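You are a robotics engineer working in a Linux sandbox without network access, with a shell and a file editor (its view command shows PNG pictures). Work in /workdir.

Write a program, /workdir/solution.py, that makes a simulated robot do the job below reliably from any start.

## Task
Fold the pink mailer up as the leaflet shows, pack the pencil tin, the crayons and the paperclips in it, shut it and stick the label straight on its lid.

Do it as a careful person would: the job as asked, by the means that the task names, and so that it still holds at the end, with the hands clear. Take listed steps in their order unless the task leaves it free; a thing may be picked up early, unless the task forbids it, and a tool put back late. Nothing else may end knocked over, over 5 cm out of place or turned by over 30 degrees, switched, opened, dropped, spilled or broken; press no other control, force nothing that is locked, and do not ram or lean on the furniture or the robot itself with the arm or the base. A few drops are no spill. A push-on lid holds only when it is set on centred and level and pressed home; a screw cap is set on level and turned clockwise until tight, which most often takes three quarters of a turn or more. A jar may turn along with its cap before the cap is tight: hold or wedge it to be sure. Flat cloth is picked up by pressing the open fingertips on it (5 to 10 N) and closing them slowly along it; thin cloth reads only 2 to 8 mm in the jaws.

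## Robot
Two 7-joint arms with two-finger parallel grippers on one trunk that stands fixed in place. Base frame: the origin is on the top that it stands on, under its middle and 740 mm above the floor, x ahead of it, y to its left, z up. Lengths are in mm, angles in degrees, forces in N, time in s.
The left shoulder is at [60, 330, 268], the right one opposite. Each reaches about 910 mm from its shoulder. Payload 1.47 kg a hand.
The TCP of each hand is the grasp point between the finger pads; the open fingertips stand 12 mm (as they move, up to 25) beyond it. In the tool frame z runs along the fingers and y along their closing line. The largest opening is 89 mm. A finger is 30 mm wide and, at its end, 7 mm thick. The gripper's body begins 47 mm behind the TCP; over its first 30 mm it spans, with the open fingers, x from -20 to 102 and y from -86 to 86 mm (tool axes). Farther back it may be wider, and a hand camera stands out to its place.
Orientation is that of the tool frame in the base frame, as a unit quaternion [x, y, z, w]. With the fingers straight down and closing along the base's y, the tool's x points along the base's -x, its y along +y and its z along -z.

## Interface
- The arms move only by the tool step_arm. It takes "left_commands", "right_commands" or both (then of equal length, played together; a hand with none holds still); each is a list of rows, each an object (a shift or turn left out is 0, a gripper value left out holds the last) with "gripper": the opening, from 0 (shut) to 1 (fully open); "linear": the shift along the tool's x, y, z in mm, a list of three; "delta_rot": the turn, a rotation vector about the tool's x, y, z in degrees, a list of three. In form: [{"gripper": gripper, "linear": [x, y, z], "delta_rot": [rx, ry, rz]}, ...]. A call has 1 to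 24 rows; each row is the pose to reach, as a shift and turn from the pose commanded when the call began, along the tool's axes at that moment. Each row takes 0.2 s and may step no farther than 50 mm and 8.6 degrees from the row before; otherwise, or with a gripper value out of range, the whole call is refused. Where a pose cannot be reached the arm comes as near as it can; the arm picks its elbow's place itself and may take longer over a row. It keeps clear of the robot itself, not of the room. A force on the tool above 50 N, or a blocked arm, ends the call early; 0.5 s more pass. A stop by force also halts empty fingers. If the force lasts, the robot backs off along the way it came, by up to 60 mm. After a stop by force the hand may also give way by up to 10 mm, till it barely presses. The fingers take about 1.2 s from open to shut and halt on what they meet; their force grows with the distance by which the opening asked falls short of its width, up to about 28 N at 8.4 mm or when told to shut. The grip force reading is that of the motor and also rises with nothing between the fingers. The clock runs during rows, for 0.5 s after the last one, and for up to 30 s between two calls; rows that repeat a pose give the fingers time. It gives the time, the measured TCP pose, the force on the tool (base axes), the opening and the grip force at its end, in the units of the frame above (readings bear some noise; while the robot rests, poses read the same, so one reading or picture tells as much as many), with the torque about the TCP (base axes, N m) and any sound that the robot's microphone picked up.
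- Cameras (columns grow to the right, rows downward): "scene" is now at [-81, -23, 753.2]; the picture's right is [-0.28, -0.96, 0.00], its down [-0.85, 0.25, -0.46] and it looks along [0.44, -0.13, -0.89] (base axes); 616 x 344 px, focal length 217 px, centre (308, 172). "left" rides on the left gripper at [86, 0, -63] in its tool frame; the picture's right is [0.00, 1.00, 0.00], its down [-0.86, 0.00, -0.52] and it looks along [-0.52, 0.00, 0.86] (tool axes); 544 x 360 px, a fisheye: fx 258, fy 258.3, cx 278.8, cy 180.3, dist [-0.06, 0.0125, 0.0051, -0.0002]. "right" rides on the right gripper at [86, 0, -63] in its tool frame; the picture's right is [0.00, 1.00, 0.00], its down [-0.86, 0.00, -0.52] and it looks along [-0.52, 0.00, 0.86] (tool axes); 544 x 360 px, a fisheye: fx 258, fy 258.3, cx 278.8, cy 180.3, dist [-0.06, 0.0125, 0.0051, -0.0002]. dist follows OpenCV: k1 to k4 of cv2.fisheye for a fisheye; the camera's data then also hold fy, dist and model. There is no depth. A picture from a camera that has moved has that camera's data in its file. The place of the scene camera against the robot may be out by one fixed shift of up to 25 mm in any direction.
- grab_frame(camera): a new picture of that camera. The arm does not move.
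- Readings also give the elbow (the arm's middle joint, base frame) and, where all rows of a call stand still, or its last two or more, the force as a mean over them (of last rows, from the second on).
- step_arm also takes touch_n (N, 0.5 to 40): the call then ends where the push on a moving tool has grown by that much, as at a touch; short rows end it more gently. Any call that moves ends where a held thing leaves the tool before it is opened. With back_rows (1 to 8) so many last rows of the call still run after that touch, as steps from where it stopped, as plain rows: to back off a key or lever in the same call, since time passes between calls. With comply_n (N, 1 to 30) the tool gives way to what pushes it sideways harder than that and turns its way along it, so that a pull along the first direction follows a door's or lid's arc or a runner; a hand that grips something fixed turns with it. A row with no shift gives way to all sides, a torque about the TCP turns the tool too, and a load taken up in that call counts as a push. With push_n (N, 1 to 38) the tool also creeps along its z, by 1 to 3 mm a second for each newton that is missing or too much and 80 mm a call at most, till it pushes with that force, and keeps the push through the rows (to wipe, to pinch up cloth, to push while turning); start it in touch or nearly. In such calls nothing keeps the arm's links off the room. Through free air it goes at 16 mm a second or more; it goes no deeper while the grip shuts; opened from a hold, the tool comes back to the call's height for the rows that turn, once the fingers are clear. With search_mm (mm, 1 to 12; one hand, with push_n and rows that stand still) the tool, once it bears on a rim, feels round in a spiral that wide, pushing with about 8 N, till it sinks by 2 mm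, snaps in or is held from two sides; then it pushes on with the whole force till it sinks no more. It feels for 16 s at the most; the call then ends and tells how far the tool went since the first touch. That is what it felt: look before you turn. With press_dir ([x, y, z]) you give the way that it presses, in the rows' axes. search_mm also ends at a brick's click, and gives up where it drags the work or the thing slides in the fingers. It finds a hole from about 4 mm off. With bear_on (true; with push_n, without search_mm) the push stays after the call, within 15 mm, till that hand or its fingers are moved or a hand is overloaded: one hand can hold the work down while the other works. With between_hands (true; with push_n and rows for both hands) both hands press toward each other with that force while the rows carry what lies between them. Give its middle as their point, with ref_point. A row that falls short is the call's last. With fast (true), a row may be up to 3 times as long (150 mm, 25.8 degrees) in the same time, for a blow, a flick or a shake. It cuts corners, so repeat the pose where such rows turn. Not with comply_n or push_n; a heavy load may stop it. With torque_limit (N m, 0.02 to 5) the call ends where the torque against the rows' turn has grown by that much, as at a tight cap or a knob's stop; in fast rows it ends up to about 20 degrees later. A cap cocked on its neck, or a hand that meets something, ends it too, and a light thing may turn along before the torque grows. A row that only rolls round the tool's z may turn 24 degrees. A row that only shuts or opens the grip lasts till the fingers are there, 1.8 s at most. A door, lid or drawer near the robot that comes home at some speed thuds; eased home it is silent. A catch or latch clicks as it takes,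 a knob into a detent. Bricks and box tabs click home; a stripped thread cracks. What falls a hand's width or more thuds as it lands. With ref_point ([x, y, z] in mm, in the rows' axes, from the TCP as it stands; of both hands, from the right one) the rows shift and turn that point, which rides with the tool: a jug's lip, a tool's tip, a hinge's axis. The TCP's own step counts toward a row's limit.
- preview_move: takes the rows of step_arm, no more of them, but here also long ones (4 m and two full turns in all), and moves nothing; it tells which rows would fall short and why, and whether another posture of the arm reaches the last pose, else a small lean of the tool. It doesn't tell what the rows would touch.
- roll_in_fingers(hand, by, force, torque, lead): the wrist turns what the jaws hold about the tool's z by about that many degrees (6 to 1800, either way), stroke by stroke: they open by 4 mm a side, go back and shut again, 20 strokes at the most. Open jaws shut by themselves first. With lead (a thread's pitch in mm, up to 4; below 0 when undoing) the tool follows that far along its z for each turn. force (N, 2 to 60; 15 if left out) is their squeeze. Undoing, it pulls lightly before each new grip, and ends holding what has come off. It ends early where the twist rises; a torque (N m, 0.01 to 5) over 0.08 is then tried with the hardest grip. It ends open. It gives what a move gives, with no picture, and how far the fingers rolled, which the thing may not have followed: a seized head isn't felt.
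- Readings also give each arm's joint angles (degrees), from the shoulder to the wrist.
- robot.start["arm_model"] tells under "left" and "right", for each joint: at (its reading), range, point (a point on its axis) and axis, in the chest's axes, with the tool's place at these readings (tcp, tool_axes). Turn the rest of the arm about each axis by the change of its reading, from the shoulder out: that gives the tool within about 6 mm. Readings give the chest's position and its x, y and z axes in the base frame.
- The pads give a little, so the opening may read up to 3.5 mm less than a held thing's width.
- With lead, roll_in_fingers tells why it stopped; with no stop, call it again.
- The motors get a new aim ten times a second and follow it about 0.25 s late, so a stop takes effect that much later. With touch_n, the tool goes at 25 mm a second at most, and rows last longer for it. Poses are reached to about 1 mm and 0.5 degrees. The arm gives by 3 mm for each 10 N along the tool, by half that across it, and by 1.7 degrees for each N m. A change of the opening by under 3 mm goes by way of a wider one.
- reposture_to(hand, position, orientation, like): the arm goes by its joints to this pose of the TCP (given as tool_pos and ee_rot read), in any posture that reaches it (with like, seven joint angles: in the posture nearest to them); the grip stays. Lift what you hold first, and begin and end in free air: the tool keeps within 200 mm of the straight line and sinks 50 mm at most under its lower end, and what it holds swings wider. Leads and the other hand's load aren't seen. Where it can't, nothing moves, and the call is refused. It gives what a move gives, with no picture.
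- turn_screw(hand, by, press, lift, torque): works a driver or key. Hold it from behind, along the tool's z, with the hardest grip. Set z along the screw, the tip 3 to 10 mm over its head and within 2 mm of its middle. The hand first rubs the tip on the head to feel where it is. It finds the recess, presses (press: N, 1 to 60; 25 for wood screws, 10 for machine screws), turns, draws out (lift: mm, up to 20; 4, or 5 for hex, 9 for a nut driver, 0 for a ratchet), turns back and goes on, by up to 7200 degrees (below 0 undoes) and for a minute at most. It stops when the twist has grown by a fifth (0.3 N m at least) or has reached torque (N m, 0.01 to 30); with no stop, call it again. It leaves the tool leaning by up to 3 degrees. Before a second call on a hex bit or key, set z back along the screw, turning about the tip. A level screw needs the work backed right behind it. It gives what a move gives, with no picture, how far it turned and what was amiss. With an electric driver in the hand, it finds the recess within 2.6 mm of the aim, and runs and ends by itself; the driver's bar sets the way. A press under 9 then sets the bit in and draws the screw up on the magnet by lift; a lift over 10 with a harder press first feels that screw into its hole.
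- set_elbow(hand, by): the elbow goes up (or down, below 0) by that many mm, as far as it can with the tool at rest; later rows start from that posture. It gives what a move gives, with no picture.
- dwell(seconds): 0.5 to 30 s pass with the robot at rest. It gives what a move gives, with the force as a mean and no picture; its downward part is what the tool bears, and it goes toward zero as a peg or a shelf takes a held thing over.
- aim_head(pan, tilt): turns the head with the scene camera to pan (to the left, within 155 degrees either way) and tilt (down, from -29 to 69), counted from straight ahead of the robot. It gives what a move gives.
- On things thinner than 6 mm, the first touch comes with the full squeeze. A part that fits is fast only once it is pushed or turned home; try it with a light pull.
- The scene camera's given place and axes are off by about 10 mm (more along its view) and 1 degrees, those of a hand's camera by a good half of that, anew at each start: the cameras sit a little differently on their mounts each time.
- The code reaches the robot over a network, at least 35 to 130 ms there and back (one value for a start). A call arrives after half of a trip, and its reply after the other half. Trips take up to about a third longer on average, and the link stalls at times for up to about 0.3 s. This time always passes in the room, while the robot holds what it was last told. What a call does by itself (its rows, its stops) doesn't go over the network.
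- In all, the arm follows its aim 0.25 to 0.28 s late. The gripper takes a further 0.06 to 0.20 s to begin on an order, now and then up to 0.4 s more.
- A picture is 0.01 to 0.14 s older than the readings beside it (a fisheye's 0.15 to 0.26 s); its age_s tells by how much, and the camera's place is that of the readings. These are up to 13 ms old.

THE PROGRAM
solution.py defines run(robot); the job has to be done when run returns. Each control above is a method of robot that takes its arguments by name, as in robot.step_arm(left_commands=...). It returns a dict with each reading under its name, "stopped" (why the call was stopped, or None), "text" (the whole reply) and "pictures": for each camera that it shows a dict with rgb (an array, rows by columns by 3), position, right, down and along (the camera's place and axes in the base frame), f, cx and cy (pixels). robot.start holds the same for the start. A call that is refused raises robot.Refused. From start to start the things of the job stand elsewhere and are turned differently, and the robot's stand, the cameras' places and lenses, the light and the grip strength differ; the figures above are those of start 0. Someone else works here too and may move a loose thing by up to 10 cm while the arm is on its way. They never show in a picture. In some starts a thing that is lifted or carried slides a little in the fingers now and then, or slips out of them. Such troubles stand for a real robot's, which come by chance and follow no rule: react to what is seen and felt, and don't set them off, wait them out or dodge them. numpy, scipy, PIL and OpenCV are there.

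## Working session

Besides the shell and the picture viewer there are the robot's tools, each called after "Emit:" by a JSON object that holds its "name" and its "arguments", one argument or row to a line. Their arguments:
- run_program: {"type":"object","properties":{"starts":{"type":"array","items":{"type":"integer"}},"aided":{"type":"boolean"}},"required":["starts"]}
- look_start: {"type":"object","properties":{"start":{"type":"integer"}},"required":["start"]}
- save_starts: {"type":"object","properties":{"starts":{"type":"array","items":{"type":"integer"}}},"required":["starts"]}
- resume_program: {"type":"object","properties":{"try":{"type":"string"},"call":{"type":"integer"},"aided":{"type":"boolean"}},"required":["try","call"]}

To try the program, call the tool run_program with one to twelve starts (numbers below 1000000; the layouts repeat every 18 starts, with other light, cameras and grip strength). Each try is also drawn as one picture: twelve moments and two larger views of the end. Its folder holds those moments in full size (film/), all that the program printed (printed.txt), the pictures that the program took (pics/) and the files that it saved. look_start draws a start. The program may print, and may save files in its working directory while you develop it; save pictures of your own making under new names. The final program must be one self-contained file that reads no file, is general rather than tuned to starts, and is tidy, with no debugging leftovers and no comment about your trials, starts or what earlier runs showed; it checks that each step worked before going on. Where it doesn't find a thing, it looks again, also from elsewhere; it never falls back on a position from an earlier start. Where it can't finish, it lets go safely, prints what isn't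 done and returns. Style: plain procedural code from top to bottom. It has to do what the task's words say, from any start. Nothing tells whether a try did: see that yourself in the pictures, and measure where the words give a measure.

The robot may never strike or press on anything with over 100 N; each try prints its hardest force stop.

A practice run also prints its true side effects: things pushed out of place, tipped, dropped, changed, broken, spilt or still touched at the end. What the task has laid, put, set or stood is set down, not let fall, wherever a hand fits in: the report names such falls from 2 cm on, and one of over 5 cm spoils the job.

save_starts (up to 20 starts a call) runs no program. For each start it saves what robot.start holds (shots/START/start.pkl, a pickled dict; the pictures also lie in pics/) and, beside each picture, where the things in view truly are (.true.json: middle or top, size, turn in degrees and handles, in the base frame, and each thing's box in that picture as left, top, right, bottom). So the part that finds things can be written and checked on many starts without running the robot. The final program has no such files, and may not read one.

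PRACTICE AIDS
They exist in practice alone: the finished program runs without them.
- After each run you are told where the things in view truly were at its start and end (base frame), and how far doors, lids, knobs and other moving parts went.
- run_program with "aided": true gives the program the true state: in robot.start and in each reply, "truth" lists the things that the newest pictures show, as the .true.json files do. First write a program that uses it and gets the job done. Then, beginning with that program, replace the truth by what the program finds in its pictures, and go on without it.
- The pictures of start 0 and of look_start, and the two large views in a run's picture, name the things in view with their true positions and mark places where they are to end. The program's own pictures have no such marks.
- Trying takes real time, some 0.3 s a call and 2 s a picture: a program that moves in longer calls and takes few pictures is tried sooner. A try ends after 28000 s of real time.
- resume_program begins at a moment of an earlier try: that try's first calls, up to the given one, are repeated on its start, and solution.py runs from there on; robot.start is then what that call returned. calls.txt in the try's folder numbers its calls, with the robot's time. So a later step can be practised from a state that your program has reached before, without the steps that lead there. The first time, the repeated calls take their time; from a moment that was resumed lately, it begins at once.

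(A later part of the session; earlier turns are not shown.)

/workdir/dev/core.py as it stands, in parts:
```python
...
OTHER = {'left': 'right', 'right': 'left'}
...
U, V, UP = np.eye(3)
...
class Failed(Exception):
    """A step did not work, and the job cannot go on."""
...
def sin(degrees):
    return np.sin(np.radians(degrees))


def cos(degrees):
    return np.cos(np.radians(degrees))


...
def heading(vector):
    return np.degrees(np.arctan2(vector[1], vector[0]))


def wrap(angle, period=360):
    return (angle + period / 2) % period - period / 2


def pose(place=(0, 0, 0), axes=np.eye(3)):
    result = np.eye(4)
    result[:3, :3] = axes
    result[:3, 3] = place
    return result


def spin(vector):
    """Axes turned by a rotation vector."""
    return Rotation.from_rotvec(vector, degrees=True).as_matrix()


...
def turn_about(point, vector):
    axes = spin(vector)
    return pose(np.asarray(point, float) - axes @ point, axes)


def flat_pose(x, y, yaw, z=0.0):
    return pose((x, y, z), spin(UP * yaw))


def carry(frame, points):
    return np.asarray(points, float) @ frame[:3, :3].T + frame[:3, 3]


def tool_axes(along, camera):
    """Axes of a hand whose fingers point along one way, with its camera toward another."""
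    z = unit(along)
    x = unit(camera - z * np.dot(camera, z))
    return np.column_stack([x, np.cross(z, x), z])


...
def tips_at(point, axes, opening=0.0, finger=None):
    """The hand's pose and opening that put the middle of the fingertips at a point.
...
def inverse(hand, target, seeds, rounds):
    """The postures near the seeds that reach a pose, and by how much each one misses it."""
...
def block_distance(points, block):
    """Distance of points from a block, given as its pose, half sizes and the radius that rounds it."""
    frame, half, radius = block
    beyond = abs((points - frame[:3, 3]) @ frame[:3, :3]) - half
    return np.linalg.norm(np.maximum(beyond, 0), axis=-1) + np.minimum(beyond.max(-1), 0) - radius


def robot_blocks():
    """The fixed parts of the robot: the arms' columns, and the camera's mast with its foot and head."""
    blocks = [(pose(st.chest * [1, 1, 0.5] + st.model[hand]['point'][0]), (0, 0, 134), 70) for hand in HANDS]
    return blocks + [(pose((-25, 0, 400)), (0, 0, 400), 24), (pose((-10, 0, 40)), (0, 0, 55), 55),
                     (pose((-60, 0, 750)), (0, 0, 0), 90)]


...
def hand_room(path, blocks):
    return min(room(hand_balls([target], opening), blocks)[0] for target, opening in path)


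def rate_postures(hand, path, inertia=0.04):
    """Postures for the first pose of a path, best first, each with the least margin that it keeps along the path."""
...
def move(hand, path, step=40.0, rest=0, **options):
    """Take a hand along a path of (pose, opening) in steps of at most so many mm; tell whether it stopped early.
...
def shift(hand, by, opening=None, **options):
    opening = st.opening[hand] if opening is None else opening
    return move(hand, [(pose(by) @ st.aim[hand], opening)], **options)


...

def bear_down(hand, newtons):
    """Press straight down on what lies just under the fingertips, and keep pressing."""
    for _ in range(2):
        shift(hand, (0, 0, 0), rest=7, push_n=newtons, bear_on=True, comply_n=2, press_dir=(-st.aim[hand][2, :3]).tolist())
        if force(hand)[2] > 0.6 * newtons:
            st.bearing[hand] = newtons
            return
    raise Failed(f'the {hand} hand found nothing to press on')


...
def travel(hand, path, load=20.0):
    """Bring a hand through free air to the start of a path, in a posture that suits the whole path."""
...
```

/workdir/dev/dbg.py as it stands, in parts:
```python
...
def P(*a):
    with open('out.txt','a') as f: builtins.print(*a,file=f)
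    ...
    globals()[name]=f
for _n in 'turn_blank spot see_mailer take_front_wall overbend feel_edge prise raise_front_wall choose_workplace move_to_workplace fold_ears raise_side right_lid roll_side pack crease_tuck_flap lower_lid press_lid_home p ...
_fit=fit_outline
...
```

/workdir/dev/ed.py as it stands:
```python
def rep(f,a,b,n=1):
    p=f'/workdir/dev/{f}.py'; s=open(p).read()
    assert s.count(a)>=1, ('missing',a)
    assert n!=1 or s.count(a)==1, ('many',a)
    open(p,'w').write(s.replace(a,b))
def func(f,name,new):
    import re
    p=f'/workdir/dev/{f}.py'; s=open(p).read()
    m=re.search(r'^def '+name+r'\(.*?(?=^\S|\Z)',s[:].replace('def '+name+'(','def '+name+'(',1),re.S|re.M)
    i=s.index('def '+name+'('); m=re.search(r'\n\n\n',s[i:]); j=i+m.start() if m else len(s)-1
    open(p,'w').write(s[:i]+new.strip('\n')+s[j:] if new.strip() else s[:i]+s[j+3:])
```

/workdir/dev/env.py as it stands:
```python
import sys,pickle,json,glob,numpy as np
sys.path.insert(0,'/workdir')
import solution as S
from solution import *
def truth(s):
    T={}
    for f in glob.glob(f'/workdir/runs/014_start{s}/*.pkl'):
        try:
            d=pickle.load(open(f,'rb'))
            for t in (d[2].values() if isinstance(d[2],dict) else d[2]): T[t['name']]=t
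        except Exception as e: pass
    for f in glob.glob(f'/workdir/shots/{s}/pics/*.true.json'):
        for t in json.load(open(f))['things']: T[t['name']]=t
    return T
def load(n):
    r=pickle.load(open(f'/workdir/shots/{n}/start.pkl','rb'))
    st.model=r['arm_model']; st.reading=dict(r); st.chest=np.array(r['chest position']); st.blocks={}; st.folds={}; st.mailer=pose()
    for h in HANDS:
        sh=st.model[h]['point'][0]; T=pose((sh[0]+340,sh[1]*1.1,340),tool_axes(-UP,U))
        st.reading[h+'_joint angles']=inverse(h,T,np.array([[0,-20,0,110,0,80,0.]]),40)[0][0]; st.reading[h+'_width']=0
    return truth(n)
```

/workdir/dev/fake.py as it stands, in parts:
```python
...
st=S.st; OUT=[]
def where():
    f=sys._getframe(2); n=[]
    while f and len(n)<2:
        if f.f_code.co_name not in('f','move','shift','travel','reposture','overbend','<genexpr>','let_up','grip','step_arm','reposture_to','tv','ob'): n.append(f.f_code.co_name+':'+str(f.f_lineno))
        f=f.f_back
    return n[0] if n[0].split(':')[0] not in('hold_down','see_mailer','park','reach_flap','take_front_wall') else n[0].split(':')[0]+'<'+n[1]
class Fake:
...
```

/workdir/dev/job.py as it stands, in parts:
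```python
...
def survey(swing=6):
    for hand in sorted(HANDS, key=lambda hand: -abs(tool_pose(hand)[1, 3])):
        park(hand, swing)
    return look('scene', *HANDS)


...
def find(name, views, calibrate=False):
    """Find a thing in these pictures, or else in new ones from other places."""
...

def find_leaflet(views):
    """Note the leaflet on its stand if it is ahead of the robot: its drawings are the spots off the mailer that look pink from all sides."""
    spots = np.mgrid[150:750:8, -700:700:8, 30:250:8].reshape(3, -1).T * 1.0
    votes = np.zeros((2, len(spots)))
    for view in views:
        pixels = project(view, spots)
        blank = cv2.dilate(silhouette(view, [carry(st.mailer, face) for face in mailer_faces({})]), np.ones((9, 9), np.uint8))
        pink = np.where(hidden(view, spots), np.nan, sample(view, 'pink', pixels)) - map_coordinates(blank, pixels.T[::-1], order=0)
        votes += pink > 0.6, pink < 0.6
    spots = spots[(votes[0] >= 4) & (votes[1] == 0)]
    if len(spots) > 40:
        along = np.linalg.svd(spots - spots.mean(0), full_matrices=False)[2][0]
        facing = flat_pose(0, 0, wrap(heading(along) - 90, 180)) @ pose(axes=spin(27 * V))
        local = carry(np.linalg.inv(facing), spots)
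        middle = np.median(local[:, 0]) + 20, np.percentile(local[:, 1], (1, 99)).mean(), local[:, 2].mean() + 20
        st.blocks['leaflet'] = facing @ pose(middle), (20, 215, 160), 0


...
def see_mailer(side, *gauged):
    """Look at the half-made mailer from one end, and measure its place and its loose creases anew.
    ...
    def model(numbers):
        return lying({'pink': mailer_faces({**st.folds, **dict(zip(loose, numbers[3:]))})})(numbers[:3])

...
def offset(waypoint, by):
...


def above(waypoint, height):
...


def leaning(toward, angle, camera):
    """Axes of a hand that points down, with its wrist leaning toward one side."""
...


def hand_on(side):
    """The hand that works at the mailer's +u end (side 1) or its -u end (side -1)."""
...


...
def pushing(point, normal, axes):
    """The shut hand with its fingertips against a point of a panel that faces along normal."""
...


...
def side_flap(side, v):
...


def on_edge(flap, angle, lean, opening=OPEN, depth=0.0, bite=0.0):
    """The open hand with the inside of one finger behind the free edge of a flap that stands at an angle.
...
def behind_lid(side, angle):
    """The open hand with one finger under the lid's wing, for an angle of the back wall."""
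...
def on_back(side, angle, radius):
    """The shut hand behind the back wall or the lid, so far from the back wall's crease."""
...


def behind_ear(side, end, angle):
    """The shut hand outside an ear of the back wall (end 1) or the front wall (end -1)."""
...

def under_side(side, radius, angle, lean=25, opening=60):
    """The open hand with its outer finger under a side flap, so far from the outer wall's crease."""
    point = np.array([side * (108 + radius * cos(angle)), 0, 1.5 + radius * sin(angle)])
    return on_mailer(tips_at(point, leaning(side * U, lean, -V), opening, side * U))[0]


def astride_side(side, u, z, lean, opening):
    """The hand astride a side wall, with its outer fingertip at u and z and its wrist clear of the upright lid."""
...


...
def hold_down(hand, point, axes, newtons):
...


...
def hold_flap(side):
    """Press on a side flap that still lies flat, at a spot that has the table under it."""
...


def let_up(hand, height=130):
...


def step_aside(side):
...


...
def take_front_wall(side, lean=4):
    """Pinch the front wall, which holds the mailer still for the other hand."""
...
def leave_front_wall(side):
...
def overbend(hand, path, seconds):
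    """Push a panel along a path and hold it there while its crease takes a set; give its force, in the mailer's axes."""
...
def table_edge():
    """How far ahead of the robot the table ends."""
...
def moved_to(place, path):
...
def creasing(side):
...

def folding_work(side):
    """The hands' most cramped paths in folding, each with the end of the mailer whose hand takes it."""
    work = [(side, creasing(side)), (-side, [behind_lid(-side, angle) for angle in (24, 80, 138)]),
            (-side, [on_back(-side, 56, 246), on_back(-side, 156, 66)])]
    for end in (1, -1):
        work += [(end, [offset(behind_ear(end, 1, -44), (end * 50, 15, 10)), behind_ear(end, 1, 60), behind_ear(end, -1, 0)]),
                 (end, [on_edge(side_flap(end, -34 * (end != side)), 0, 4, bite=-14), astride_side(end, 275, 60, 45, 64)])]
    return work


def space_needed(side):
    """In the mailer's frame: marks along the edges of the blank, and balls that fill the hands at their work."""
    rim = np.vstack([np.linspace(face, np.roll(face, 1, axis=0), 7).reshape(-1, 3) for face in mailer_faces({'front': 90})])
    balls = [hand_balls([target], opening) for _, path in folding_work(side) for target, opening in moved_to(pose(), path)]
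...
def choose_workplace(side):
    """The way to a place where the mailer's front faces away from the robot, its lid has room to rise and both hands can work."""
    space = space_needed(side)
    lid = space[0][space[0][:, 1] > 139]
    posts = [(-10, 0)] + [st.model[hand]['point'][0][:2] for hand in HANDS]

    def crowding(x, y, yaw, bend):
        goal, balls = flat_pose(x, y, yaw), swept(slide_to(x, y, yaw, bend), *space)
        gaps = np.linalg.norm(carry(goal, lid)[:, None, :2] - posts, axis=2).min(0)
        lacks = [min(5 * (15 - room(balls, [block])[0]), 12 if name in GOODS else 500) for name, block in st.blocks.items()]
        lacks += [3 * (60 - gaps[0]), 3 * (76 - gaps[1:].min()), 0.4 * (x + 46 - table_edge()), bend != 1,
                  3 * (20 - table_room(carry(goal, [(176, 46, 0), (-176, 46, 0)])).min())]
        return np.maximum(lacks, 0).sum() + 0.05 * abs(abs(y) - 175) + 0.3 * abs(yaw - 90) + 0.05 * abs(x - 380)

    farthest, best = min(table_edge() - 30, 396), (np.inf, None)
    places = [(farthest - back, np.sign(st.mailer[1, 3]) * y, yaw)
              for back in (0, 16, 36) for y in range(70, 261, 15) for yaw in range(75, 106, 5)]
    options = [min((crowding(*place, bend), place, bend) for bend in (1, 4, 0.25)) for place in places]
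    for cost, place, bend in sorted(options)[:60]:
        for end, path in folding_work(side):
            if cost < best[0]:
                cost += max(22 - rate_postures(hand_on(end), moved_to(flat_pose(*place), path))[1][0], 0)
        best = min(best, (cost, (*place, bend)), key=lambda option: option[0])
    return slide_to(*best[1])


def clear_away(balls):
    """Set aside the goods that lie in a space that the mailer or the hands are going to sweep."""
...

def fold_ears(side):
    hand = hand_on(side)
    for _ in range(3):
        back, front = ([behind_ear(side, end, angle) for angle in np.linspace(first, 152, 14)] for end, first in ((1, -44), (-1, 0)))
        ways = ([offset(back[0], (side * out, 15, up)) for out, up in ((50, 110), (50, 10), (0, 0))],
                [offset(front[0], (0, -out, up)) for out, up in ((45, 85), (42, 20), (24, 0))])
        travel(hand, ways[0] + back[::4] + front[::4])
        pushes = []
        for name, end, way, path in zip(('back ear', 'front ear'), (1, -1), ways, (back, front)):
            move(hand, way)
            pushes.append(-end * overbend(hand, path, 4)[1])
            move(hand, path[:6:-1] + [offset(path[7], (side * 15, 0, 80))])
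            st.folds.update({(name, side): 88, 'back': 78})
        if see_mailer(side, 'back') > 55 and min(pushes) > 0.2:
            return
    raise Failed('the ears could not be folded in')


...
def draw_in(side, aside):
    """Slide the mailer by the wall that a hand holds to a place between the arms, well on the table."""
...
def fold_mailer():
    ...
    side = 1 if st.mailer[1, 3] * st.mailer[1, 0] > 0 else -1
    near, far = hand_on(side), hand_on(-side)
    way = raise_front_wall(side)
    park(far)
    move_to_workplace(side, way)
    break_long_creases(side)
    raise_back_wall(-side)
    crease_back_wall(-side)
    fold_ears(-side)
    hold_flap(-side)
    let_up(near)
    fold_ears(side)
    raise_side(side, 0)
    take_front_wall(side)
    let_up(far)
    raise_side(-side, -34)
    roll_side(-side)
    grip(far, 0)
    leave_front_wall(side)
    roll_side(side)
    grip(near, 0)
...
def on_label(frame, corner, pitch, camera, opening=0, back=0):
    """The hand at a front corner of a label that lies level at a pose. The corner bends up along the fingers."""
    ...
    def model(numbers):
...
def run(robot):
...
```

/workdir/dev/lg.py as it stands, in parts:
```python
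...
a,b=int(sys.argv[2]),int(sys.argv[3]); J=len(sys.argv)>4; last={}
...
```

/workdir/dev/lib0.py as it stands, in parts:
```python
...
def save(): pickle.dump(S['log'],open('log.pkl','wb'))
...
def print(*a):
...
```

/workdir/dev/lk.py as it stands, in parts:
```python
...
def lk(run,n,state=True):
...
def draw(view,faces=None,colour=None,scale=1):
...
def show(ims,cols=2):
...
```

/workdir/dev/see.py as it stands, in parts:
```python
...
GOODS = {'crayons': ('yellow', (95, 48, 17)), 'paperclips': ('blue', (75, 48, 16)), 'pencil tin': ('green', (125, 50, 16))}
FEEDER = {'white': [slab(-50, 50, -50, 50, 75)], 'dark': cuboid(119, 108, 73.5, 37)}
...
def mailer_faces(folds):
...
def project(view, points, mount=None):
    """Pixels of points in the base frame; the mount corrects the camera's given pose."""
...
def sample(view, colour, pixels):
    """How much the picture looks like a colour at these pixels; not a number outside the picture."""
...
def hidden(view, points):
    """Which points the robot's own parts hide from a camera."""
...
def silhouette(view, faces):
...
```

Emit:
{"name": "run_program", "arguments": {
  "starts": [15,51],
  "aided": true
}}

```text
start 15: the program ran to its end; ended at 178 s after 102 calls; force stops 3, the hardest at 50 N; side effects: none; picture: runs/068_start15/film.png
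truly, at the start (base frame, mm): pink mailer middle [113.0, -151.0, 2.0], turned -93.0 degrees; pencil tin middle [323.0, 153.0, 8.0], turned 153.0 degrees; pink mailer inside top [117.0, -151.0, 3.0], turned -93.0 degrees; crayons middle [169.0, 237.0, 9.0], turned -62.0 degrees; paperclips middle [69.0, 216.0, 8.0], turned 121.0 degrees; label middle [289.0, -464.0, 75.0], turned -87.0 degrees; leaflet middle [549.0, -125.0, 133.0], turned -91.0 degrees; pink mailer left lid wing middle [321.0, -37.0, 2.0], turned to 0.0 degrees (shut 90.0, open 0.0); pink mailer right lid wing middle [307.0, -287.0, 2.0], turned to 0.0 degrees (shut 90.0, open 0.0); pink mailer tuck flap middle [410.0, -167.0, 2.0], turned to -0.0 degrees (shut 90.0, open 0.0); pink mailer lid middle [314.0, -162.0, 2.0], turned to -0.0 degrees (shut 90.0, open 0.0); label feeder middle [322.0, -463.0, 38.0], turned -87.0 degrees; pink mailer right back ear middle [206.0, -290.0, 2.0], turned to 0.0 degrees (shut 90.0, open 0.0); pink mailer left back ear middle [221.0, -23.0, 2.0], turned to 0.0 degrees (shut 90.0, open 0.0); pink mailer back wall middle [215.0, -156.0, 2.0], turned to -0.0 degrees (shut 90.0, open 0.0); pink mailer right outer wall middle [105.0, -297.0, 2.0], turned to -0.0 degrees (shut 90.0, open 0.0)
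truly, at the end (base frame, mm): pink mailer middle [71.0, -152.0, 2.0], turned -124.0 degrees; pencil tin middle [323.0, 153.0, 8.0], turned 153.0 degrees; pink mailer inside top [74.0, -154.0, 3.0], turned -124.0 degrees; crayons middle [169.0, 237.0, 9.0], turned -62.0 degrees; paperclips middle [69.0, 216.0, 8.0], turned 121.0 degrees; label middle [289.0, -464.0, 75.0], turned -87.0 degrees; label feeder middle [322.0, -463.0, 38.0], turned -87.0 degrees
truly, parts that move: pink mailer left lid wing turns from 90 (shut) to 0 (open) degrees: 0 at the start, 0 to 0.1 on the way, 0.1 at the end; pink mailer right lid wing turns from 90 (shut) to 0 (open) degrees: 0 at the start, 0 to 0.2 on the way, 0.2 at the end; pink mailer tuck flap turns from 90 (shut) to 0 (open) degrees: -0 at the start, -0 to 0.4 on the way, 0.2 at the end; pink mailer lid turns from 90 (shut) to 0 (open) degrees: -0 at the start, -0 to -0 on the way, 0 at the end; pink mailer right back ear turns from 90 (shut) to 0 (open) degrees: 0 at the start, 0 to 0.1 on the way, 0.1 at the end; pink mailer left back ear turns from 90 (shut) to 0 (open) degrees: 0 at the start, 0 to 0.1 on the way, 0.1 at the end; pink mailer back wall turns from 90 (shut) to 0 (open) degrees: -0 at the start, -0 to -0 on the way, -0 at the end; pink mailer right outer wall turns from 90 (shut) to 0 (open) degrees: -0 at the start, -0 to -0 on the way, 0 at the end
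Stopped: the right hand cannot reach its work. Not done: folding the mailer, packing it, shutting it, sticking the label on.

start 51: the program ran to its end; ended at 200 s after 114 calls; force stops 0; side effects: none; picture: runs/068_start51/film.png
truly, at the start (base frame, mm): pink mailer middle [113.0, -151.0, 2.0], turned -93.0 degrees; pencil tin middle [323.0, 152.0, 8.0], turned 153.0 degrees; pink mailer inside top [117.0, -151.0, 3.0], turned -93.0 degrees; crayons middle [169.0, 237.0, 9.0], turned -62.0 degrees; paperclips middle [69.0, 216.0, 8.0], turned 121.0 degrees; label middle [288.0, -464.0, 75.0], turned -87.0 degrees; label feeder middle [321.0, -463.0, 38.0], turned -87.0 degrees; pink mailer right lid wing middle [307.0, -287.0, 2.0], turned to 0.0 degrees (shut 90.0, open 0.0); leaflet middle [549.0, -125.0, 133.0], turned -91.0 degrees; pink mailer left lid wing middle [321.0, -37.0, 2.0], turned to 0.0 degrees (shut 90.0, open 0.0); pink mailer tuck flap middle [410.0, -168.0, 2.0], turned to -0.0 degrees (shut 90.0, open 0.0); pink mailer left back ear middle [221.0, -23.0, 2.0], turned to 0.0 degrees (shut 90.0, open 0.0); pink mailer lid middle [314.0, -162.0, 2.0], turned to -0.0 degrees (shut 90.0, open 0.0); pink mailer right back ear middle [206.0, -290.0, 2.0], turned to 0.0 degrees (shut 90.0, open 0.0); pink mailer left inner wall middle [126.0, 76.0, 2.0], turned to 0.0 degrees (shut 90.0, open 0.0); pink mailer left wall top middle [124.0, 36.0, 2.0], turned to 0.0 degrees (shut 90.0, open 0.0)
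truly, at the end (base frame, mm): pink mailer middle [67.0, -158.0, 2.0], turned -122.0 degrees; pencil tin middle [323.0, 152.0, 8.0], turned 153.0 degrees; pink mailer inside top [71.0, -160.0, 3.0], turned -122.0 degrees; crayons middle [169.0, 237.0, 9.0], turned -62.0 degrees; paperclips middle [69.0, 216.0, 8.0], turned 121.0 degrees; label middle [288.0, -464.0, 75.0], turned -87.0 degrees; label feeder middle [321.0, -463.0, 38.0], turned -87.0 degrees
truly, parts that move: pink mailer right lid wing turns from 90 (shut) to 0 (open) degrees: 0 at the start, 0 to 0.2 on the way, 0.2 at the end; pink mailer left lid wing turns from 90 (shut) to 0 (open) degrees: 0 at the start, 0 to 0.1 on the way, 0.1 at the end; pink mailer tuck flap turns from 90 (shut) to 0 (open) degrees: -0 at the start, -0 to 0.5 on the way, 0.5 at the end; pink mailer left back ear turns from 90 (shut) to 0 (open) degrees: 0 at the start, 0 to 0.2 on the way, 0.2 at the end; pink mailer lid turns from 90 (shut) to 0 (open) degrees: -0 at the start, -0 to -0 on the way, 0 at the end; pink mailer right back ear turns from 90 (shut) to 0 (open) degrees: 0 at the start, 0 to 0.1 on the way, 0.1 at the end; pink mailer left inner wall turns from 90 (shut) to 0 (open) degrees: 0 at the start, 0 to 0 on the way, 0 at the end; pink mailer left wall top turns from 90 (shut) to 0 (open) degrees: 0 at the start, 0 to 0 on the way, 0 at the end
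Stopped: the right hand cannot reach its work. Not done: folding the mailer, packing it, shutting it, sticking the label on.
```

```bash
cd /workdir; grep -hv spot runs/068_start*/out.txt | cut -c1-200
```

```text
   true [113.0, -151.0, 2.0] -93.0
  #35 EXTRA {'right hand out of reach, approached as far as the arm can': "row 2 (row 2: the arm would meet the robot's body; short by 4.0 mm and 1.0 degrees)"}
   true [91.0, -171.0, 2.0] -113.0
  #46 STOP stopped (right hand): the force on the tool passed its limit at 50 N (the readings are from after the stop); the commanded pose is
  #47 STOP stopped (right hand): the force on the tool passed its limit at 50 N (the readings are from after the stop); the commanded pose is
  #47 posture right [127. -41. -67.  98. 113. -51. -98.] got [97.8, -34.9, -53.4, 104.0, 85.4, -20.3, -65.4]
  #48 STOP stopped (right hand): the force on the tool passed its limit at 50 N (the readings are from after the stop); the commanded pose is
  #48 posture right [ 148.  -39.  -71.   69.  118.  -73. -112.] got [112.7, -34.3, -58.7, 87.8, 105.0, -37.7, -89.9]
  #54 EXTRA {'right hand out of reach, approached as far as the arm can': "row 12 (row 12: the arm would meet the robot's body; short by 9.0 mm and 2.0 degrees)"}
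   true [70.0, -171.0, 2.0] -119.0
  #70 EXTRA {'right hand out of reach, approached as far as the arm can': "row 11 (row 11: the arm would meet the robot's body; short by 7.0 mm and 2.0 degrees)"}
   true [67.0, -162.0, 2.0] -121.0
  #86 EXTRA {'right hand out of reach, approached as far as the arm can': "row 9 (row 9: the arm would meet the robot's body; short by 4.0 mm and 1.0 degrees)"}
   true [71.0, -152.0, 2.0] -124.0
Stopped: the right hand cannot reach its work. Not done: folding the mailer, packing it, shutting it, sticking the label on.
end 178 real 174 cpu 17
   true [113.0, -151.0, 2.0] -93.0
  #35 EXTRA {'right hand out of reach, approached as far as the arm can': "row 2 (row 2: the arm would meet the robot's body; short by 2.0 mm and 1.0 degrees)"}
   true [93.0, -169.0, 2.0] -110.0
  #50 EXTRA {'right hand out of reach, approached as far as the arm can': "row 13 (row 13: the arm would meet the robot's body; short by 9.0 mm and 2.0 degrees)"}
   true [71.0, -173.0, 2.0] -118.0
  #66 EXTRA {'right hand out of reach, approached as far as the arm can': "row 11 (row 11: the arm would meet the robot's body; short by 4.0 mm and 1.0 degrees)"}
   true [68.0, -167.0, 2.0] -120.0
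  #82 EXTRA {'right hand out of reach, approached as far as the arm can': "row 10 (row 10: the arm would meet the robot's body; short by 9.0 mm and 2.0 degrees)"}
   true [66.0, -163.0, 2.0] -121.0
  #98 EXTRA {'right hand out of reach, approached as far as the arm can': "row 9 (row 9: the arm would meet the robot's body; short by 4.0 mm and 1.0 degrees)"}
   true [67.0, -158.0, 2.0] -122.0
Stopped: the right hand cannot reach its work. Not done: folding the mailer, packing it, shutting it, sticking the label on.
end 200 real 198 cpu 18
```

```bash
cd /workdir; python dev/lg.py 068_start51 30 98 | grep "push_n" | cut -c1-110 | head -12; ls runs/068_start51/film | tr '\n' ' '; cat > /tmp/a.py <<'E'
from PIL import Image
import glob,re
fs=sorted(glob.glob('/workdir/runs/068_start51/film/*'))
W=Image.new('RGB',(1500,750))
for i,f in enumerate(fs[3:9]): W.paste(Image.open(f).resize((1280,720)).crop((440,180,1080,660)).resize((500,375)),(500*(i%3),375*(i//3)))
W.save('/workdir/pics/a.png')
E
python /tmp/a.py
```

```text
33 step 64 R tip[-138.4,212.6,3.1] w30 F[1.6,-1.5,7.0] push_n comply_n   
34 step 69 R tip[33.9,216.2,3.0] w30 F[-2.0,-1.0,8.8] push_n   
35 step 71 R tip[53.2,208.8,2.8] w30 F[-3.0,-0.1,7.2] push_n   
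48 step 89 R tip[-137.2,212.8,3.0] w30 F[1.6,-0.3,7.4] push_n comply_n   
49 step 94 R tip[-18.0,227.1,3.0] w30 F[-5.4,0.4,7.9] push_n   
50 step 98 R tip[99.6,161.7,3.1] w30 F[-2.6,1.5,7.1] push_n   
64 step 117 R tip[-136.7,212.5,2.9] w30 F[1.4,-0.7,6.5] push_n comply_n   
65 step 123 R tip[-45.2,238.8,3.0] w31 F[-5.3,-0.1,9.5] push_n   
66 step 126 R tip[63.3,192.3,3.0] w30 F[-3.0,1.2,7.2] push_n   
80 step 145 R tip[-139.5,211.5,3.0] w30 F[0.5,0.7,6.6] push_n comply_n   
81 step 151 R tip[-33.4,239.1,2.8] w31 F[-4.7,0.5,8.1] push_n   
82 step 153 R tip[60.3,197.8,3.0] w31 F[-3.5,1.3,6.9] push_n   
00_0s.png 01_14s.png 02_28s.png 03_48s.png 04_69s.png 05_85s.png 06_100s.png 07_114s.png 08_135s.png 09_159s.png 10_173s.png 11_200s.png 
```

View /workdir/pics/a.png

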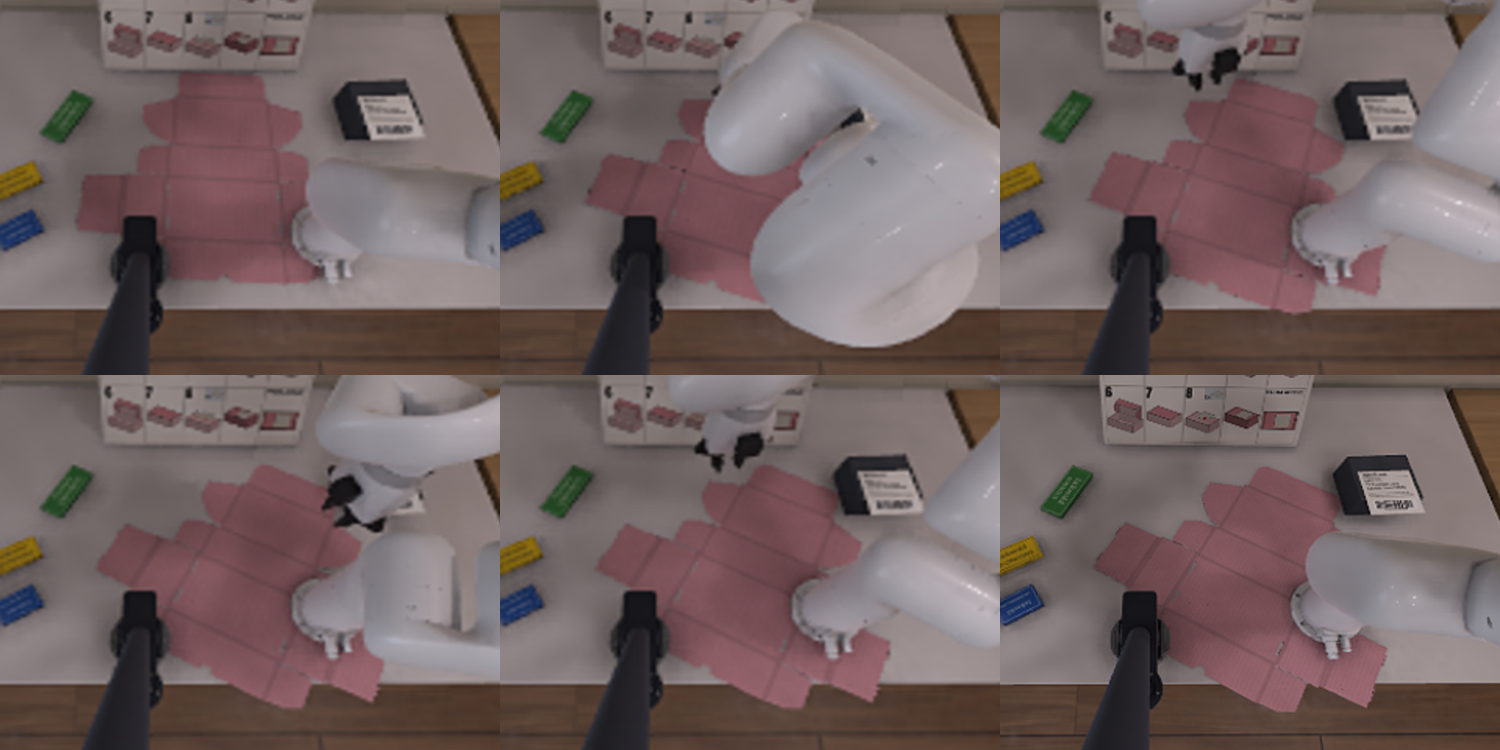

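```bash
cd /workdir; cat > /tmp/e.py <<'E'
import sys; sys.path.insert(0,'dev')
from ed import *
func('job','turn_blank','''def pin_blank():
    """Press on the blank's middle and draw it to where it has room to turn; give the hand that presses, and that place."""
    pivots = np.insert(np.mgrid[130:300:5, -130:131:5].reshape(2, -1).T, 2, 0, axis=1)
    costs = sum(np.clip(308 - block_distance(pivots, block), 0, 8 if name in GOODS else 300) for name, block in st.blocks.items())
    pivot = pivots[np.argmin(costs + np.linalg.norm(pivots - carry(st.mailer, 55 * V), axis=1) / 10)]
    clear_away((pivot[None, None], np.array([285])))
    hand = 'left' if pivot[1] > 0 else 'right'
    hold_down(hand, (0, 55, 3), tool_axes(-UP, (1, 0.4 * np.sign(pivot[1]), 0) @ st.mailer[:3, :3]), 14)
    way = pivot - carry(st.mailer, 55 * V)
    shift(hand, way, step=3, push_n=14, bear_on=True)
    st.mailer = pose(way) @ st.mailer
    return hand, pivot


def turn_blank():
    """Till the blank's front faces away from the robot, one hand pins its middle and the other pushes an edge round."""
    for _ in range(6):
        if abs(wrap(90 - heading(st.mailer[:, 0]))) < 45:
            return
        pin, pivot = pin_blank()
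        hand, sense = OTHER[pin], 1 if pin == 'right' else -1
        edges = [(93, 295, U), (225, -60, -V), (-225, 60, V), (-120, -139, -V)]
        edges = [(np.array([sense * u, v, 0]), normal * (sense, 1, 1)) for u, v, normal in edges]
        starts = [pushing(point + 15 * normal, normal, leaning(point, 10, -normal))[0] for point, normal in edges]
        leads = [(sense * heading(start[:3, 3] - pivot) + 40) % 360 for start in starts]
        turn = min(sense * (90 - heading(st.mailer[:, 0])) % 360 + 4, 115 - min(leads))
        path = [(turn_about(pivot, sense * angle * UP) @ starts[np.argmin(leads)], 0) for angle in np.linspace(0, turn, 21)]
        travel(hand, [above(path[0], 120), *path[::5]])
        move(hand, [above(path[0], 3)])
        bear_down(hand, 4)
        move(hand, [above(stop, 3) for stop in path], step=12, push_n=4)
        let_up(hand)
        let_up(pin)
        find('mailer', survey())
    raise Failed('the mailer could not be turned round')
''')
E
python /tmp/e.py; ./b core see job dbg x6; cat > /tmp/a.py <<'E'
import sys; sys.path.insert(0,'/workdir/dev')
import fake; from fake import *
n=fake.n=15; fake.T=T=truth(15); S.TR.update(T); S.find_table=lambda v:np.array([[1,0,-670],[-1,0,-45.]])
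def fl(v): st.blocks['leaflet']=S.pose((452,-125,0),S.spin(S.V*26.6))@S.pose((20,0,148)),np.array((20,210,148)),0
S.find_leaflet=fl
_pb=S.pin_blank; Y=[8,90]
def pb():
    r=_pb(); y=Y.pop(0); T['pink mailer']=dict(centre=r[1]-55*S.spin(S.UP*y)@S.V,yaw=y); return r
S.pin_blank=pb
os.environ['V']='blank'; r=Fake(15); open('out.txt','w'); S.run(r); print(' '.join(OUT),r.low)
E
python /tmp/a.py
```

```text
00:28:20
Stopped: the left hand cannot reach its work. Not done: folding the mailer, packing it, shutting it, sticking the label on.
hold_down<pin_blank:1094R=21f 
15 r [ 168 -154 157] cam-22 lean0 [ -10 -31  50 148 -151 -57 -140] m21 turn_blank:1114L=-1865 
15 l [ 367 -267 144] cam87 lean10 [ 72 63 -35 39 36 93 138] m-1865 {}
```

```bash
cd /workdir; cat > /tmp/b.py <<'E'
import sys; sys.path.insert(0,'/workdir/dev')
from env import *
T=load(15); np.set_printoptions(precision=0,suppress=True,linewidth=200)
F=flat_pose(288,-464,-87); c=np.vstack(sum(FEEDER.values(),[])); st.blocks['label']=F@pose((c.max(0)+c.min(0))/2),np.ptp(c,axis=0)/2,0
st.blocks['leaflet']=pose((452,-125,0),spin(V*26.6))@pose((20,0,148)),np.array((20,210,148)),0
pv=np.array([137,-128,0.]); q0=dict(st.reading)
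for lean,d in ((12,70),(20,70),(16,100),(24,100)):
    st.reading=dict(q0); w=spin(UP*d)@U
    ax=leaning(w,lean,U); P=[tips_at(np.array(p),ax) for p in ((168,-154,133),(168,-154,3),pv)]
    q,m=rate_postures('right',P); qq=inverse('right',P[-1][0],q[:1],20)[0][0]; st.reading['right_joint angles']=qq
    print(lean,d,qq,round(m[0]),end=' | ')
    for l2 in (0,-8,8):
      for yaw,pt,nr,turn in ((-93,(93,295,0),U,100),(7,(225,-60,0),-V,87)):
        st.mailer=flat_pose(*(pv-55*spin(UP*yaw)@V)[:2],yaw); pt=np.array(pt)
        s=pushing(pt+15*nr,nr,leaning(pt,l2,pt))[0]; path=[(turn_about(pv,a*UP)@s,0) for a in np.linspace(0,turn,5)]
        q,m=rate_postures('left',[above(path[0],80)]+path); print(l2,round(m[0]),'f'*int(q[0,5]<0),end='; ')
    print()
E
python /tmp/b.py
```

```text
12 70 [ 66. -12.   4. 168.   1.  35.  68.] 15 | 0 17 ; 0 31 ; -8 28 ; -8 41 ; 8 17 ; 8 32 ; 
20 70 [ 66.  -4.   4. 161.   0.  43.  69.] 30 | 0 17 ; 0 31 ; -8 28 ; -8 41 ; 8 17 ; 8 24 ; 
16 100 [ 71.  -9.   4. 166. -10.  38.  83.] 18 | 0 17 ; 0 31 ; -8 28 ; -8 41 ; 8 17 ; 8 32 ; 
24 100 [ 73.  -2.   5. 159. -12.  46.  88.] 31 | 0 17 ; 0 31 ; -8 28 ; -8 41 ; 8 17 ; 8 32 ; 
```

```bash
cd /workdir; cat > /tmp/c.py <<'E'
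import sys,glob,os; sys.path.insert(0,'dev')
from lk import *
np.set_printoptions(precision=1,suppress=True,linewidth=200)
ims=[]
for run in ('066_start15','066_start33','068_start51'):
    ns=[int(l[-7:-4]) for l in sorted(glob.glob(f'runs/{run}/look*.pkl'))]
    lk(run,ns[7]); V_=sum((lk(run,n,False) for n in ns[:7]),[]); st.mailer=flat_pose(113,-151,-93)
    spots = np.mgrid[150:750:8, -700:700:8, 30:250:8].reshape(3, -1).T * 1.0
    votes = np.zeros((2, len(spots)))
    for view in V_:
        pixels = project(view, spots)
        blank = cv2.dilate(silhouette(view, [carry(st.mailer, face) for face in mailer_faces({})]), np.ones((9, 9), np.uint8))
        pink = np.where(hidden(view, spots), np.nan, sample(view, 'pink', pixels)) - map_coordinates(blank, pixels.T[::-1], order=0)
        votes += pink > 0.6, pink < 0.6
    s=spots[(votes[0]>=4)&(votes[1]==0)]; d=(s[:,0]-452-.5*s[:,2]); print(len(s),np.percentile(d,(1,10,50,90,99)),s.min(0),s.max(0))
    if run=='066_start33': ims=[cv2.resize(np.uint8(draw(v,[np.array([(452,-335,0),(452,85,0),(585,85,265),(585,-335,265.)])])*.6+draw(v,None,'pink')*.4),None,fx=.75,fy=.75) for v in V_]
show(ims,3)
E
python /tmp/c.py
```

```text
102 [-9. -1.  3. 11. 19.] [ 478. -316.   30.] [542.  52. 166.]
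110 [-13.  -1.   3.  15.  23.] [ 478. -316.   38.] [558.  68. 174.]
102 [-9.  -1.   3.  14.6 19. ] [ 478. -316.   38.] [550.  60. 166.]
```

View /workdir/pics/a.png

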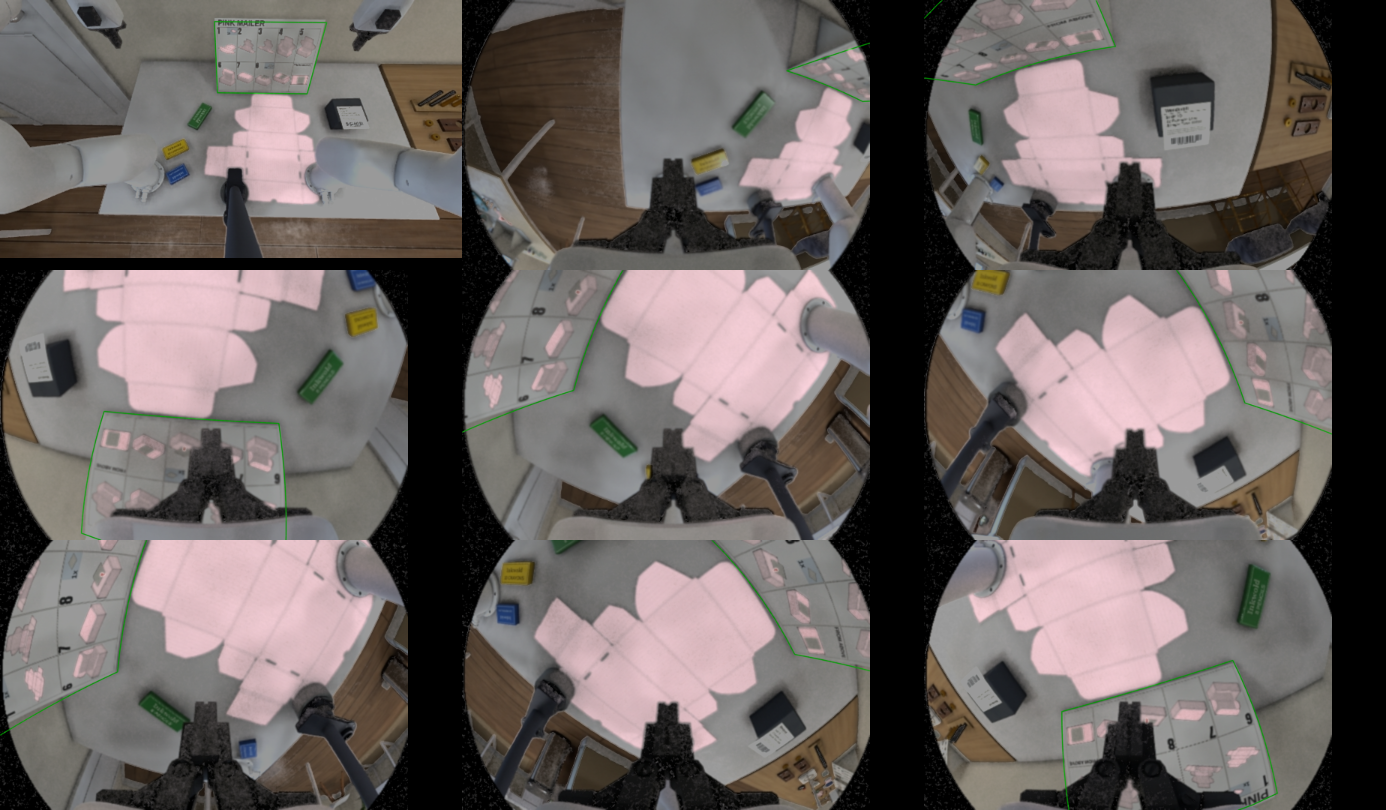

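```bash
cd /workdir; cat > /tmp/e.py <<'E'
import sys; sys.path.insert(0,'dev')
from ed import *
func('job','find_leaflet','''def find_leaflet(views):
    """Note the leaflet if it stands ahead of the robot: its drawings are the spots off the mailer that look pink from all sides."""
    spots = np.mgrid[200:750:6, -700:700:8, 30:200:8].reshape(3, -1).T * 1.0
    votes = np.zeros((2, len(spots)))
    for view in views:
        pixels = project(view, spots)
        blank = cv2.dilate(silhouette(view, [carry(st.mailer, face) for face in mailer_faces({})]), np.ones((9, 9), np.uint8))
        pink = sample(view, 'pink', pixels) - map_coordinates(blank, pixels.T[::-1], order=0)
        votes += np.array([pink > 0.25, pink < 0.25]) & ~hidden(view, spots)
    x, y, z = spots[(votes[0] >= 5) & (votes[1] == 0)].T
    if len(x) > 100:
        foot, middle = np.polyfit(y, x - z / 2, 1), np.percentile(y, (1, 99)).mean()
        stand = flat_pose(np.polyval(foot, middle), middle, heading((1, -foot[0]))) @ pose(axes=spin(27 * V))
        st.blocks['leaflet'] = stand @ pose((18, 0, 148)), (20, 215, 150), 0
''')
rep('job','''    hold_down(hand, (0, 55, 3), tool_axes(-UP, (1, 0.4 * np.sign(pivot[1]), 0) @ st.mailer[:3, :3]), 14)
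''','''    hold_down(hand, (0, 55, 3), st.mailer[:3, :3].T @ leaning(pivot - st.model[hand]['point'][0], 20, U), 14)
''')
rep('job','''    shift(hand, way, step=3, push_n=14, bear_on=True)
''','''    shift(hand, way, step=3, **pressing(hand, 14))
''')
rep('job',"leaning(point, 10, -normal)","leaning(point, -8, point)")
rep('job',"step=12, push_n=4)","step=12, **pressing(hand, 4))")
rep('core','''def bear_down(hand, newtons):''','''def pressing(hand, newtons):
    """The options that make a hand press straight down through a move and after it."""
    return {'push_n': newtons, 'bear_on': True, 'press_dir': (-st.aim[hand][2, :3]).tolist()}


def bear_down(hand, newtons):''')
rep('core',"rest=7, push_n=newtons, bear_on=True, comply_n=2, press_dir=(-st.aim[hand][2, :3]).tolist())","rest=7, comply_n=2, **pressing(hand, newtons))")
func('job','folding_work','''def folding_work(side):
    """The hands' most cramped paths at the workplace, each with the end of the mailer whose hand takes it.

    With the leaflet ahead, the front ears and the side walls are folded nearer to the robot instead.
    """
    work = [(side, creasing(side)), (-side, [behind_lid(-side, angle) for angle in (24, 80, 138)]),
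            (-side, [on_back(-side, 56, 246), on_back(-side, 156, 66)])]
    for end in (1, -1):
        ears = [offset(behind_ear(end, 1, -44), (end * 50, 15, 10)), behind_ear(end, 1, 60), behind_ear(end, -1, 0)]
        wall = [on_edge(side_flap(end, -34 * (end != side)), 0, 4, bite=-14), astride_side(end, 275, 60, 45, 64)]
        work += [(end, ears[:2])] if 'leaflet' in st.blocks else [(end, ears), (end, wall)]
    return work
''')
rep('job',"for back in (0, 16, 36) for y","for back in (0, 16, 36, 52) for y")
func('job','fold_ears','''def push_in_ear(side, name):
    """Bend an ear far inward; tell whether it was felt to push back."""
    hand, end = hand_on(side), 1 if name == 'back ear' else -1
    way, path = ear_path(side, name)
    move(hand, way)
    push = -end * overbend(hand, path, 4)[1]
    move(hand, path[:6:-1] + [offset(path[7], (side * 15, 0, 80))])
    st.folds.update({(name, side): 88, 'back': 78})
    return push > 0.2


def fold_ears_at(side, names):
    paths = [ear_path(side, name) for name in names]
    for _ in range(3):
        travel(hand_on(side), paths[0][0] + [stop for _, path in paths for stop in path[::4]])
        felt = [push_in_ear(side, name) for name in names]
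        if see_mailer(side, 'back') > 55 and all(felt):
            return
    raise Failed('the ears could not be folded in')


def fold_ears(side, *names):
    """Fold in ears at the end whose hand is free; then that hand holds the mailer, and the other one folds its own."""
    fold_ears_at(-side, names)
    hold_flap(-side)
    let_up(hand_on(side))
    fold_ears_at(side, names)
''')
rep('job','''def under_side(side''','''def ear_path(side, name):
    """The hand's way in behind an ear, and its path in bending it."""
    if name == 'back ear':
        end, first, offsets = 1, -44, ((side * 50, 15, 110), (side * 50, 15, 10), (0, 15, 0))
    else:
        end, first, offsets = -1, 0, ((0, -45, 85), (0, -42, 20), (0, -24, 0))
    path = [behind_ear(side, end, angle) for angle in np.linspace(first, 152, 14)]
    return [offset(path[0], by) for by in offsets], path


def under_side(side''')
func('job','draw_in','''def draw_in(side, aside, berth=112):
    """Slide the mailer by the wall that a hand holds to a place between the arms, well on the table and off the leaflet."""
    ahead = min(table_edge() - 70, 360)
    while 'leaflet' in st.blocks and block_distance(np.array([ahead, side * aside, 0]), st.blocks['leaflet']) < berth:
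        ahead -= 2
    place = flat_pose(ahead, side * aside, 90 + side * 4)
    move(hand_on(side), moved_to(place, [(st.aim[hand_on(side)], 0)]), step=12)
    st.mailer = place
''')
rep('job','''    fold_ears(-side)
    hold_flap(-side)
    let_up(near)
    fold_ears(side)
''','''    if 'leaflet' in st.blocks:
        fold_ears(side, 'back ear')
        take_front_wall(side)
        step_aside(-side)
        draw_in(side, 0, 165)
        leave_front_wall(side)
        see_mailer(side)
        hold_flap(side)
        fold_ears(side, 'front ear')
    else:
        fold_ears(side, 'back ear', 'front ear')
''')
rep('dbg',"fold_ears raise","fold_ears_at raise")
# label
func('job','laying','''def label_place():
    """Where the label goes, with v pointing away from the hand that lays it: that comes from the front, unless the leaflet stands there."""
    return st.mailer @ flat_pose(12, 0, 180 * ('leaflet' in st.blocks))


def laying(corner, camera, droop, opening=0, back=0):
    """The hand with the label's far edge on the lid, while the label still slopes down by an angle."""
    frame = label_place() @ pose((0, 68.5 - 67 * cos(min(droop, 35)), 76 + 67 * sin(droop)))
    return on_label(frame, corner, 35, camera, opening, back)
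''')
E
python /tmp/e.py; ./b core see job dbg
cat > /tmp/c.py <<'E'
import sys,glob,os; sys.path.insert(0,'dev')
from lk import *
import inspect
src=inspect.getsource(S.find_leaflet).replace("    if len(x)","    st.n=len(x)\n    if len(x)"); exec(src,vars(S))
o=[]
for d in sorted(glob.glob('runs/06[235-8]_start*')):
    L=sorted(glob.glob(d+'/look*.pkl')); run=os.path.basename(d); ns=[int(l[-7:-4]) for l in L]
    if len(L)<8: continue
    lk(run,ns[7]); V_=sum((lk(run,n,False) for n in ns[:7]),[]); st.mailer=pickle.load(open(L[1],'rb'))['frame']; st.blocks.pop('leaflet',0)
    S.find_leaflet(V_); o.append(st.n)
    if 'leaflet' in st.blocks: b=st.blocks['leaflet']; print(run,st.n,b[0][:3,3].round(),round(heading(b[0][:,0]),1),[round(float(block_distance(np.array(p),b))) for p in ((442,-125,5),(572,-125,265))])
print(o)
E
python /tmp/c.py; cat > /tmp/k2.py <<'E'
exec(open('/tmp/k.py').read().split('def ph')[0])
for x in (325,):
  st.mailer=flat_pose(x,-50,86); st.folds={'front':90,'back':90,'lid':90,'tuck':90,**{(n,s):90 for n in('wing','outer','ridge','inner','front ear','back ear') for s in(1,-1)}}
  for turn in (0,180,90,-90):
    S.label_place=lambda:st.mailer@flat_pose(12,0,turn)
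    for c in(1,-1):
      for corner in (1,-1):
        p=[above(laying(corner,c,90),50),laying(corner,c,0),laying(corner,c,0,10,45)]; q,m=rate_postures('right',p); print(turn,c,corner,round(m[0]),q[0],round(hand_room(p,[*st.blocks.values(),*robot_blocks()])))
E
python /tmp/k2.py
```

```text
00:29:25
066_start15 520 [ 539. -129.  124.] 0.0 [13, 15]
066_start33 553 [ 539. -128.  124.] -0.2 [12, 14]
067_start15 522 [ 539. -132.  124.] 0.0 [13, 15]
068_start15 531 [ 539. -129.  124.] 0.0 [13, 15]
068_start51 521 [ 540. -132.  124.] 0.0 [13, 15]
[2, 0, 0, 0, 0, 1, 0, 0, 0, 2, 0, 0, 0, 0, 0, 0, 8, 2, 0, 0, 3, 0, 1, 0, 1, 1, 4, 1, 1, 0, 0, 0, 520, 553, 522, 531, 521]
0 1 1 -36 [ 30.  31.   1.  85.  29. 111. -57.] -19
0 1 -1 -32 [ 24.  24.   1.  95.  25. 110. -64.] -15
0 -1 1 -36 [ 30.  31.  -0.  85.  30. 111. 123.] -19
0 -1 -1 -32 [ 25.  24.  -1.  95.  25. 110. 116.] -15
180 1 1 26 [  79.  -30.   -2.  160.  -66.   64. -149.] 81
180 1 -1 14 [  81.  -14.   -1.  147.  -66.   63. -146.] 76
180 -1 1 26 [ 79. -30.  -1. 160. -66.  63.  31.] 81
180 -1 -1 14 [ 80. -14.  -0. 147. -66.  63.  34.] 76
90 1 1 45 [  66.   31.    1.   84.  -18.  117. -110.] 155
90 1 -1 45 [  60.   37.    0.   75.  -24.  118. -117.] 93
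90 -1 1 45 [ 67.  31.  -1.  85. -18. 117.  70.] 96
90 -1 -1 45 [ 61.  37.  -1.  76. -23. 118.  63.] 34
-90 1 1 36 [ 17. -25.   3. 156.  75.  52. -29.] 48
-90 1 -1 12 [   3.   -6.    2.  156. -103.  -56.  126.] 110
-90 -1 1 36 [ 17. -25.   3. 156.  75.  52. 151.] 106
-90 -1 -1 12 [   4.   -6.    1.  156. -103.  -56.  -53.] 105
```

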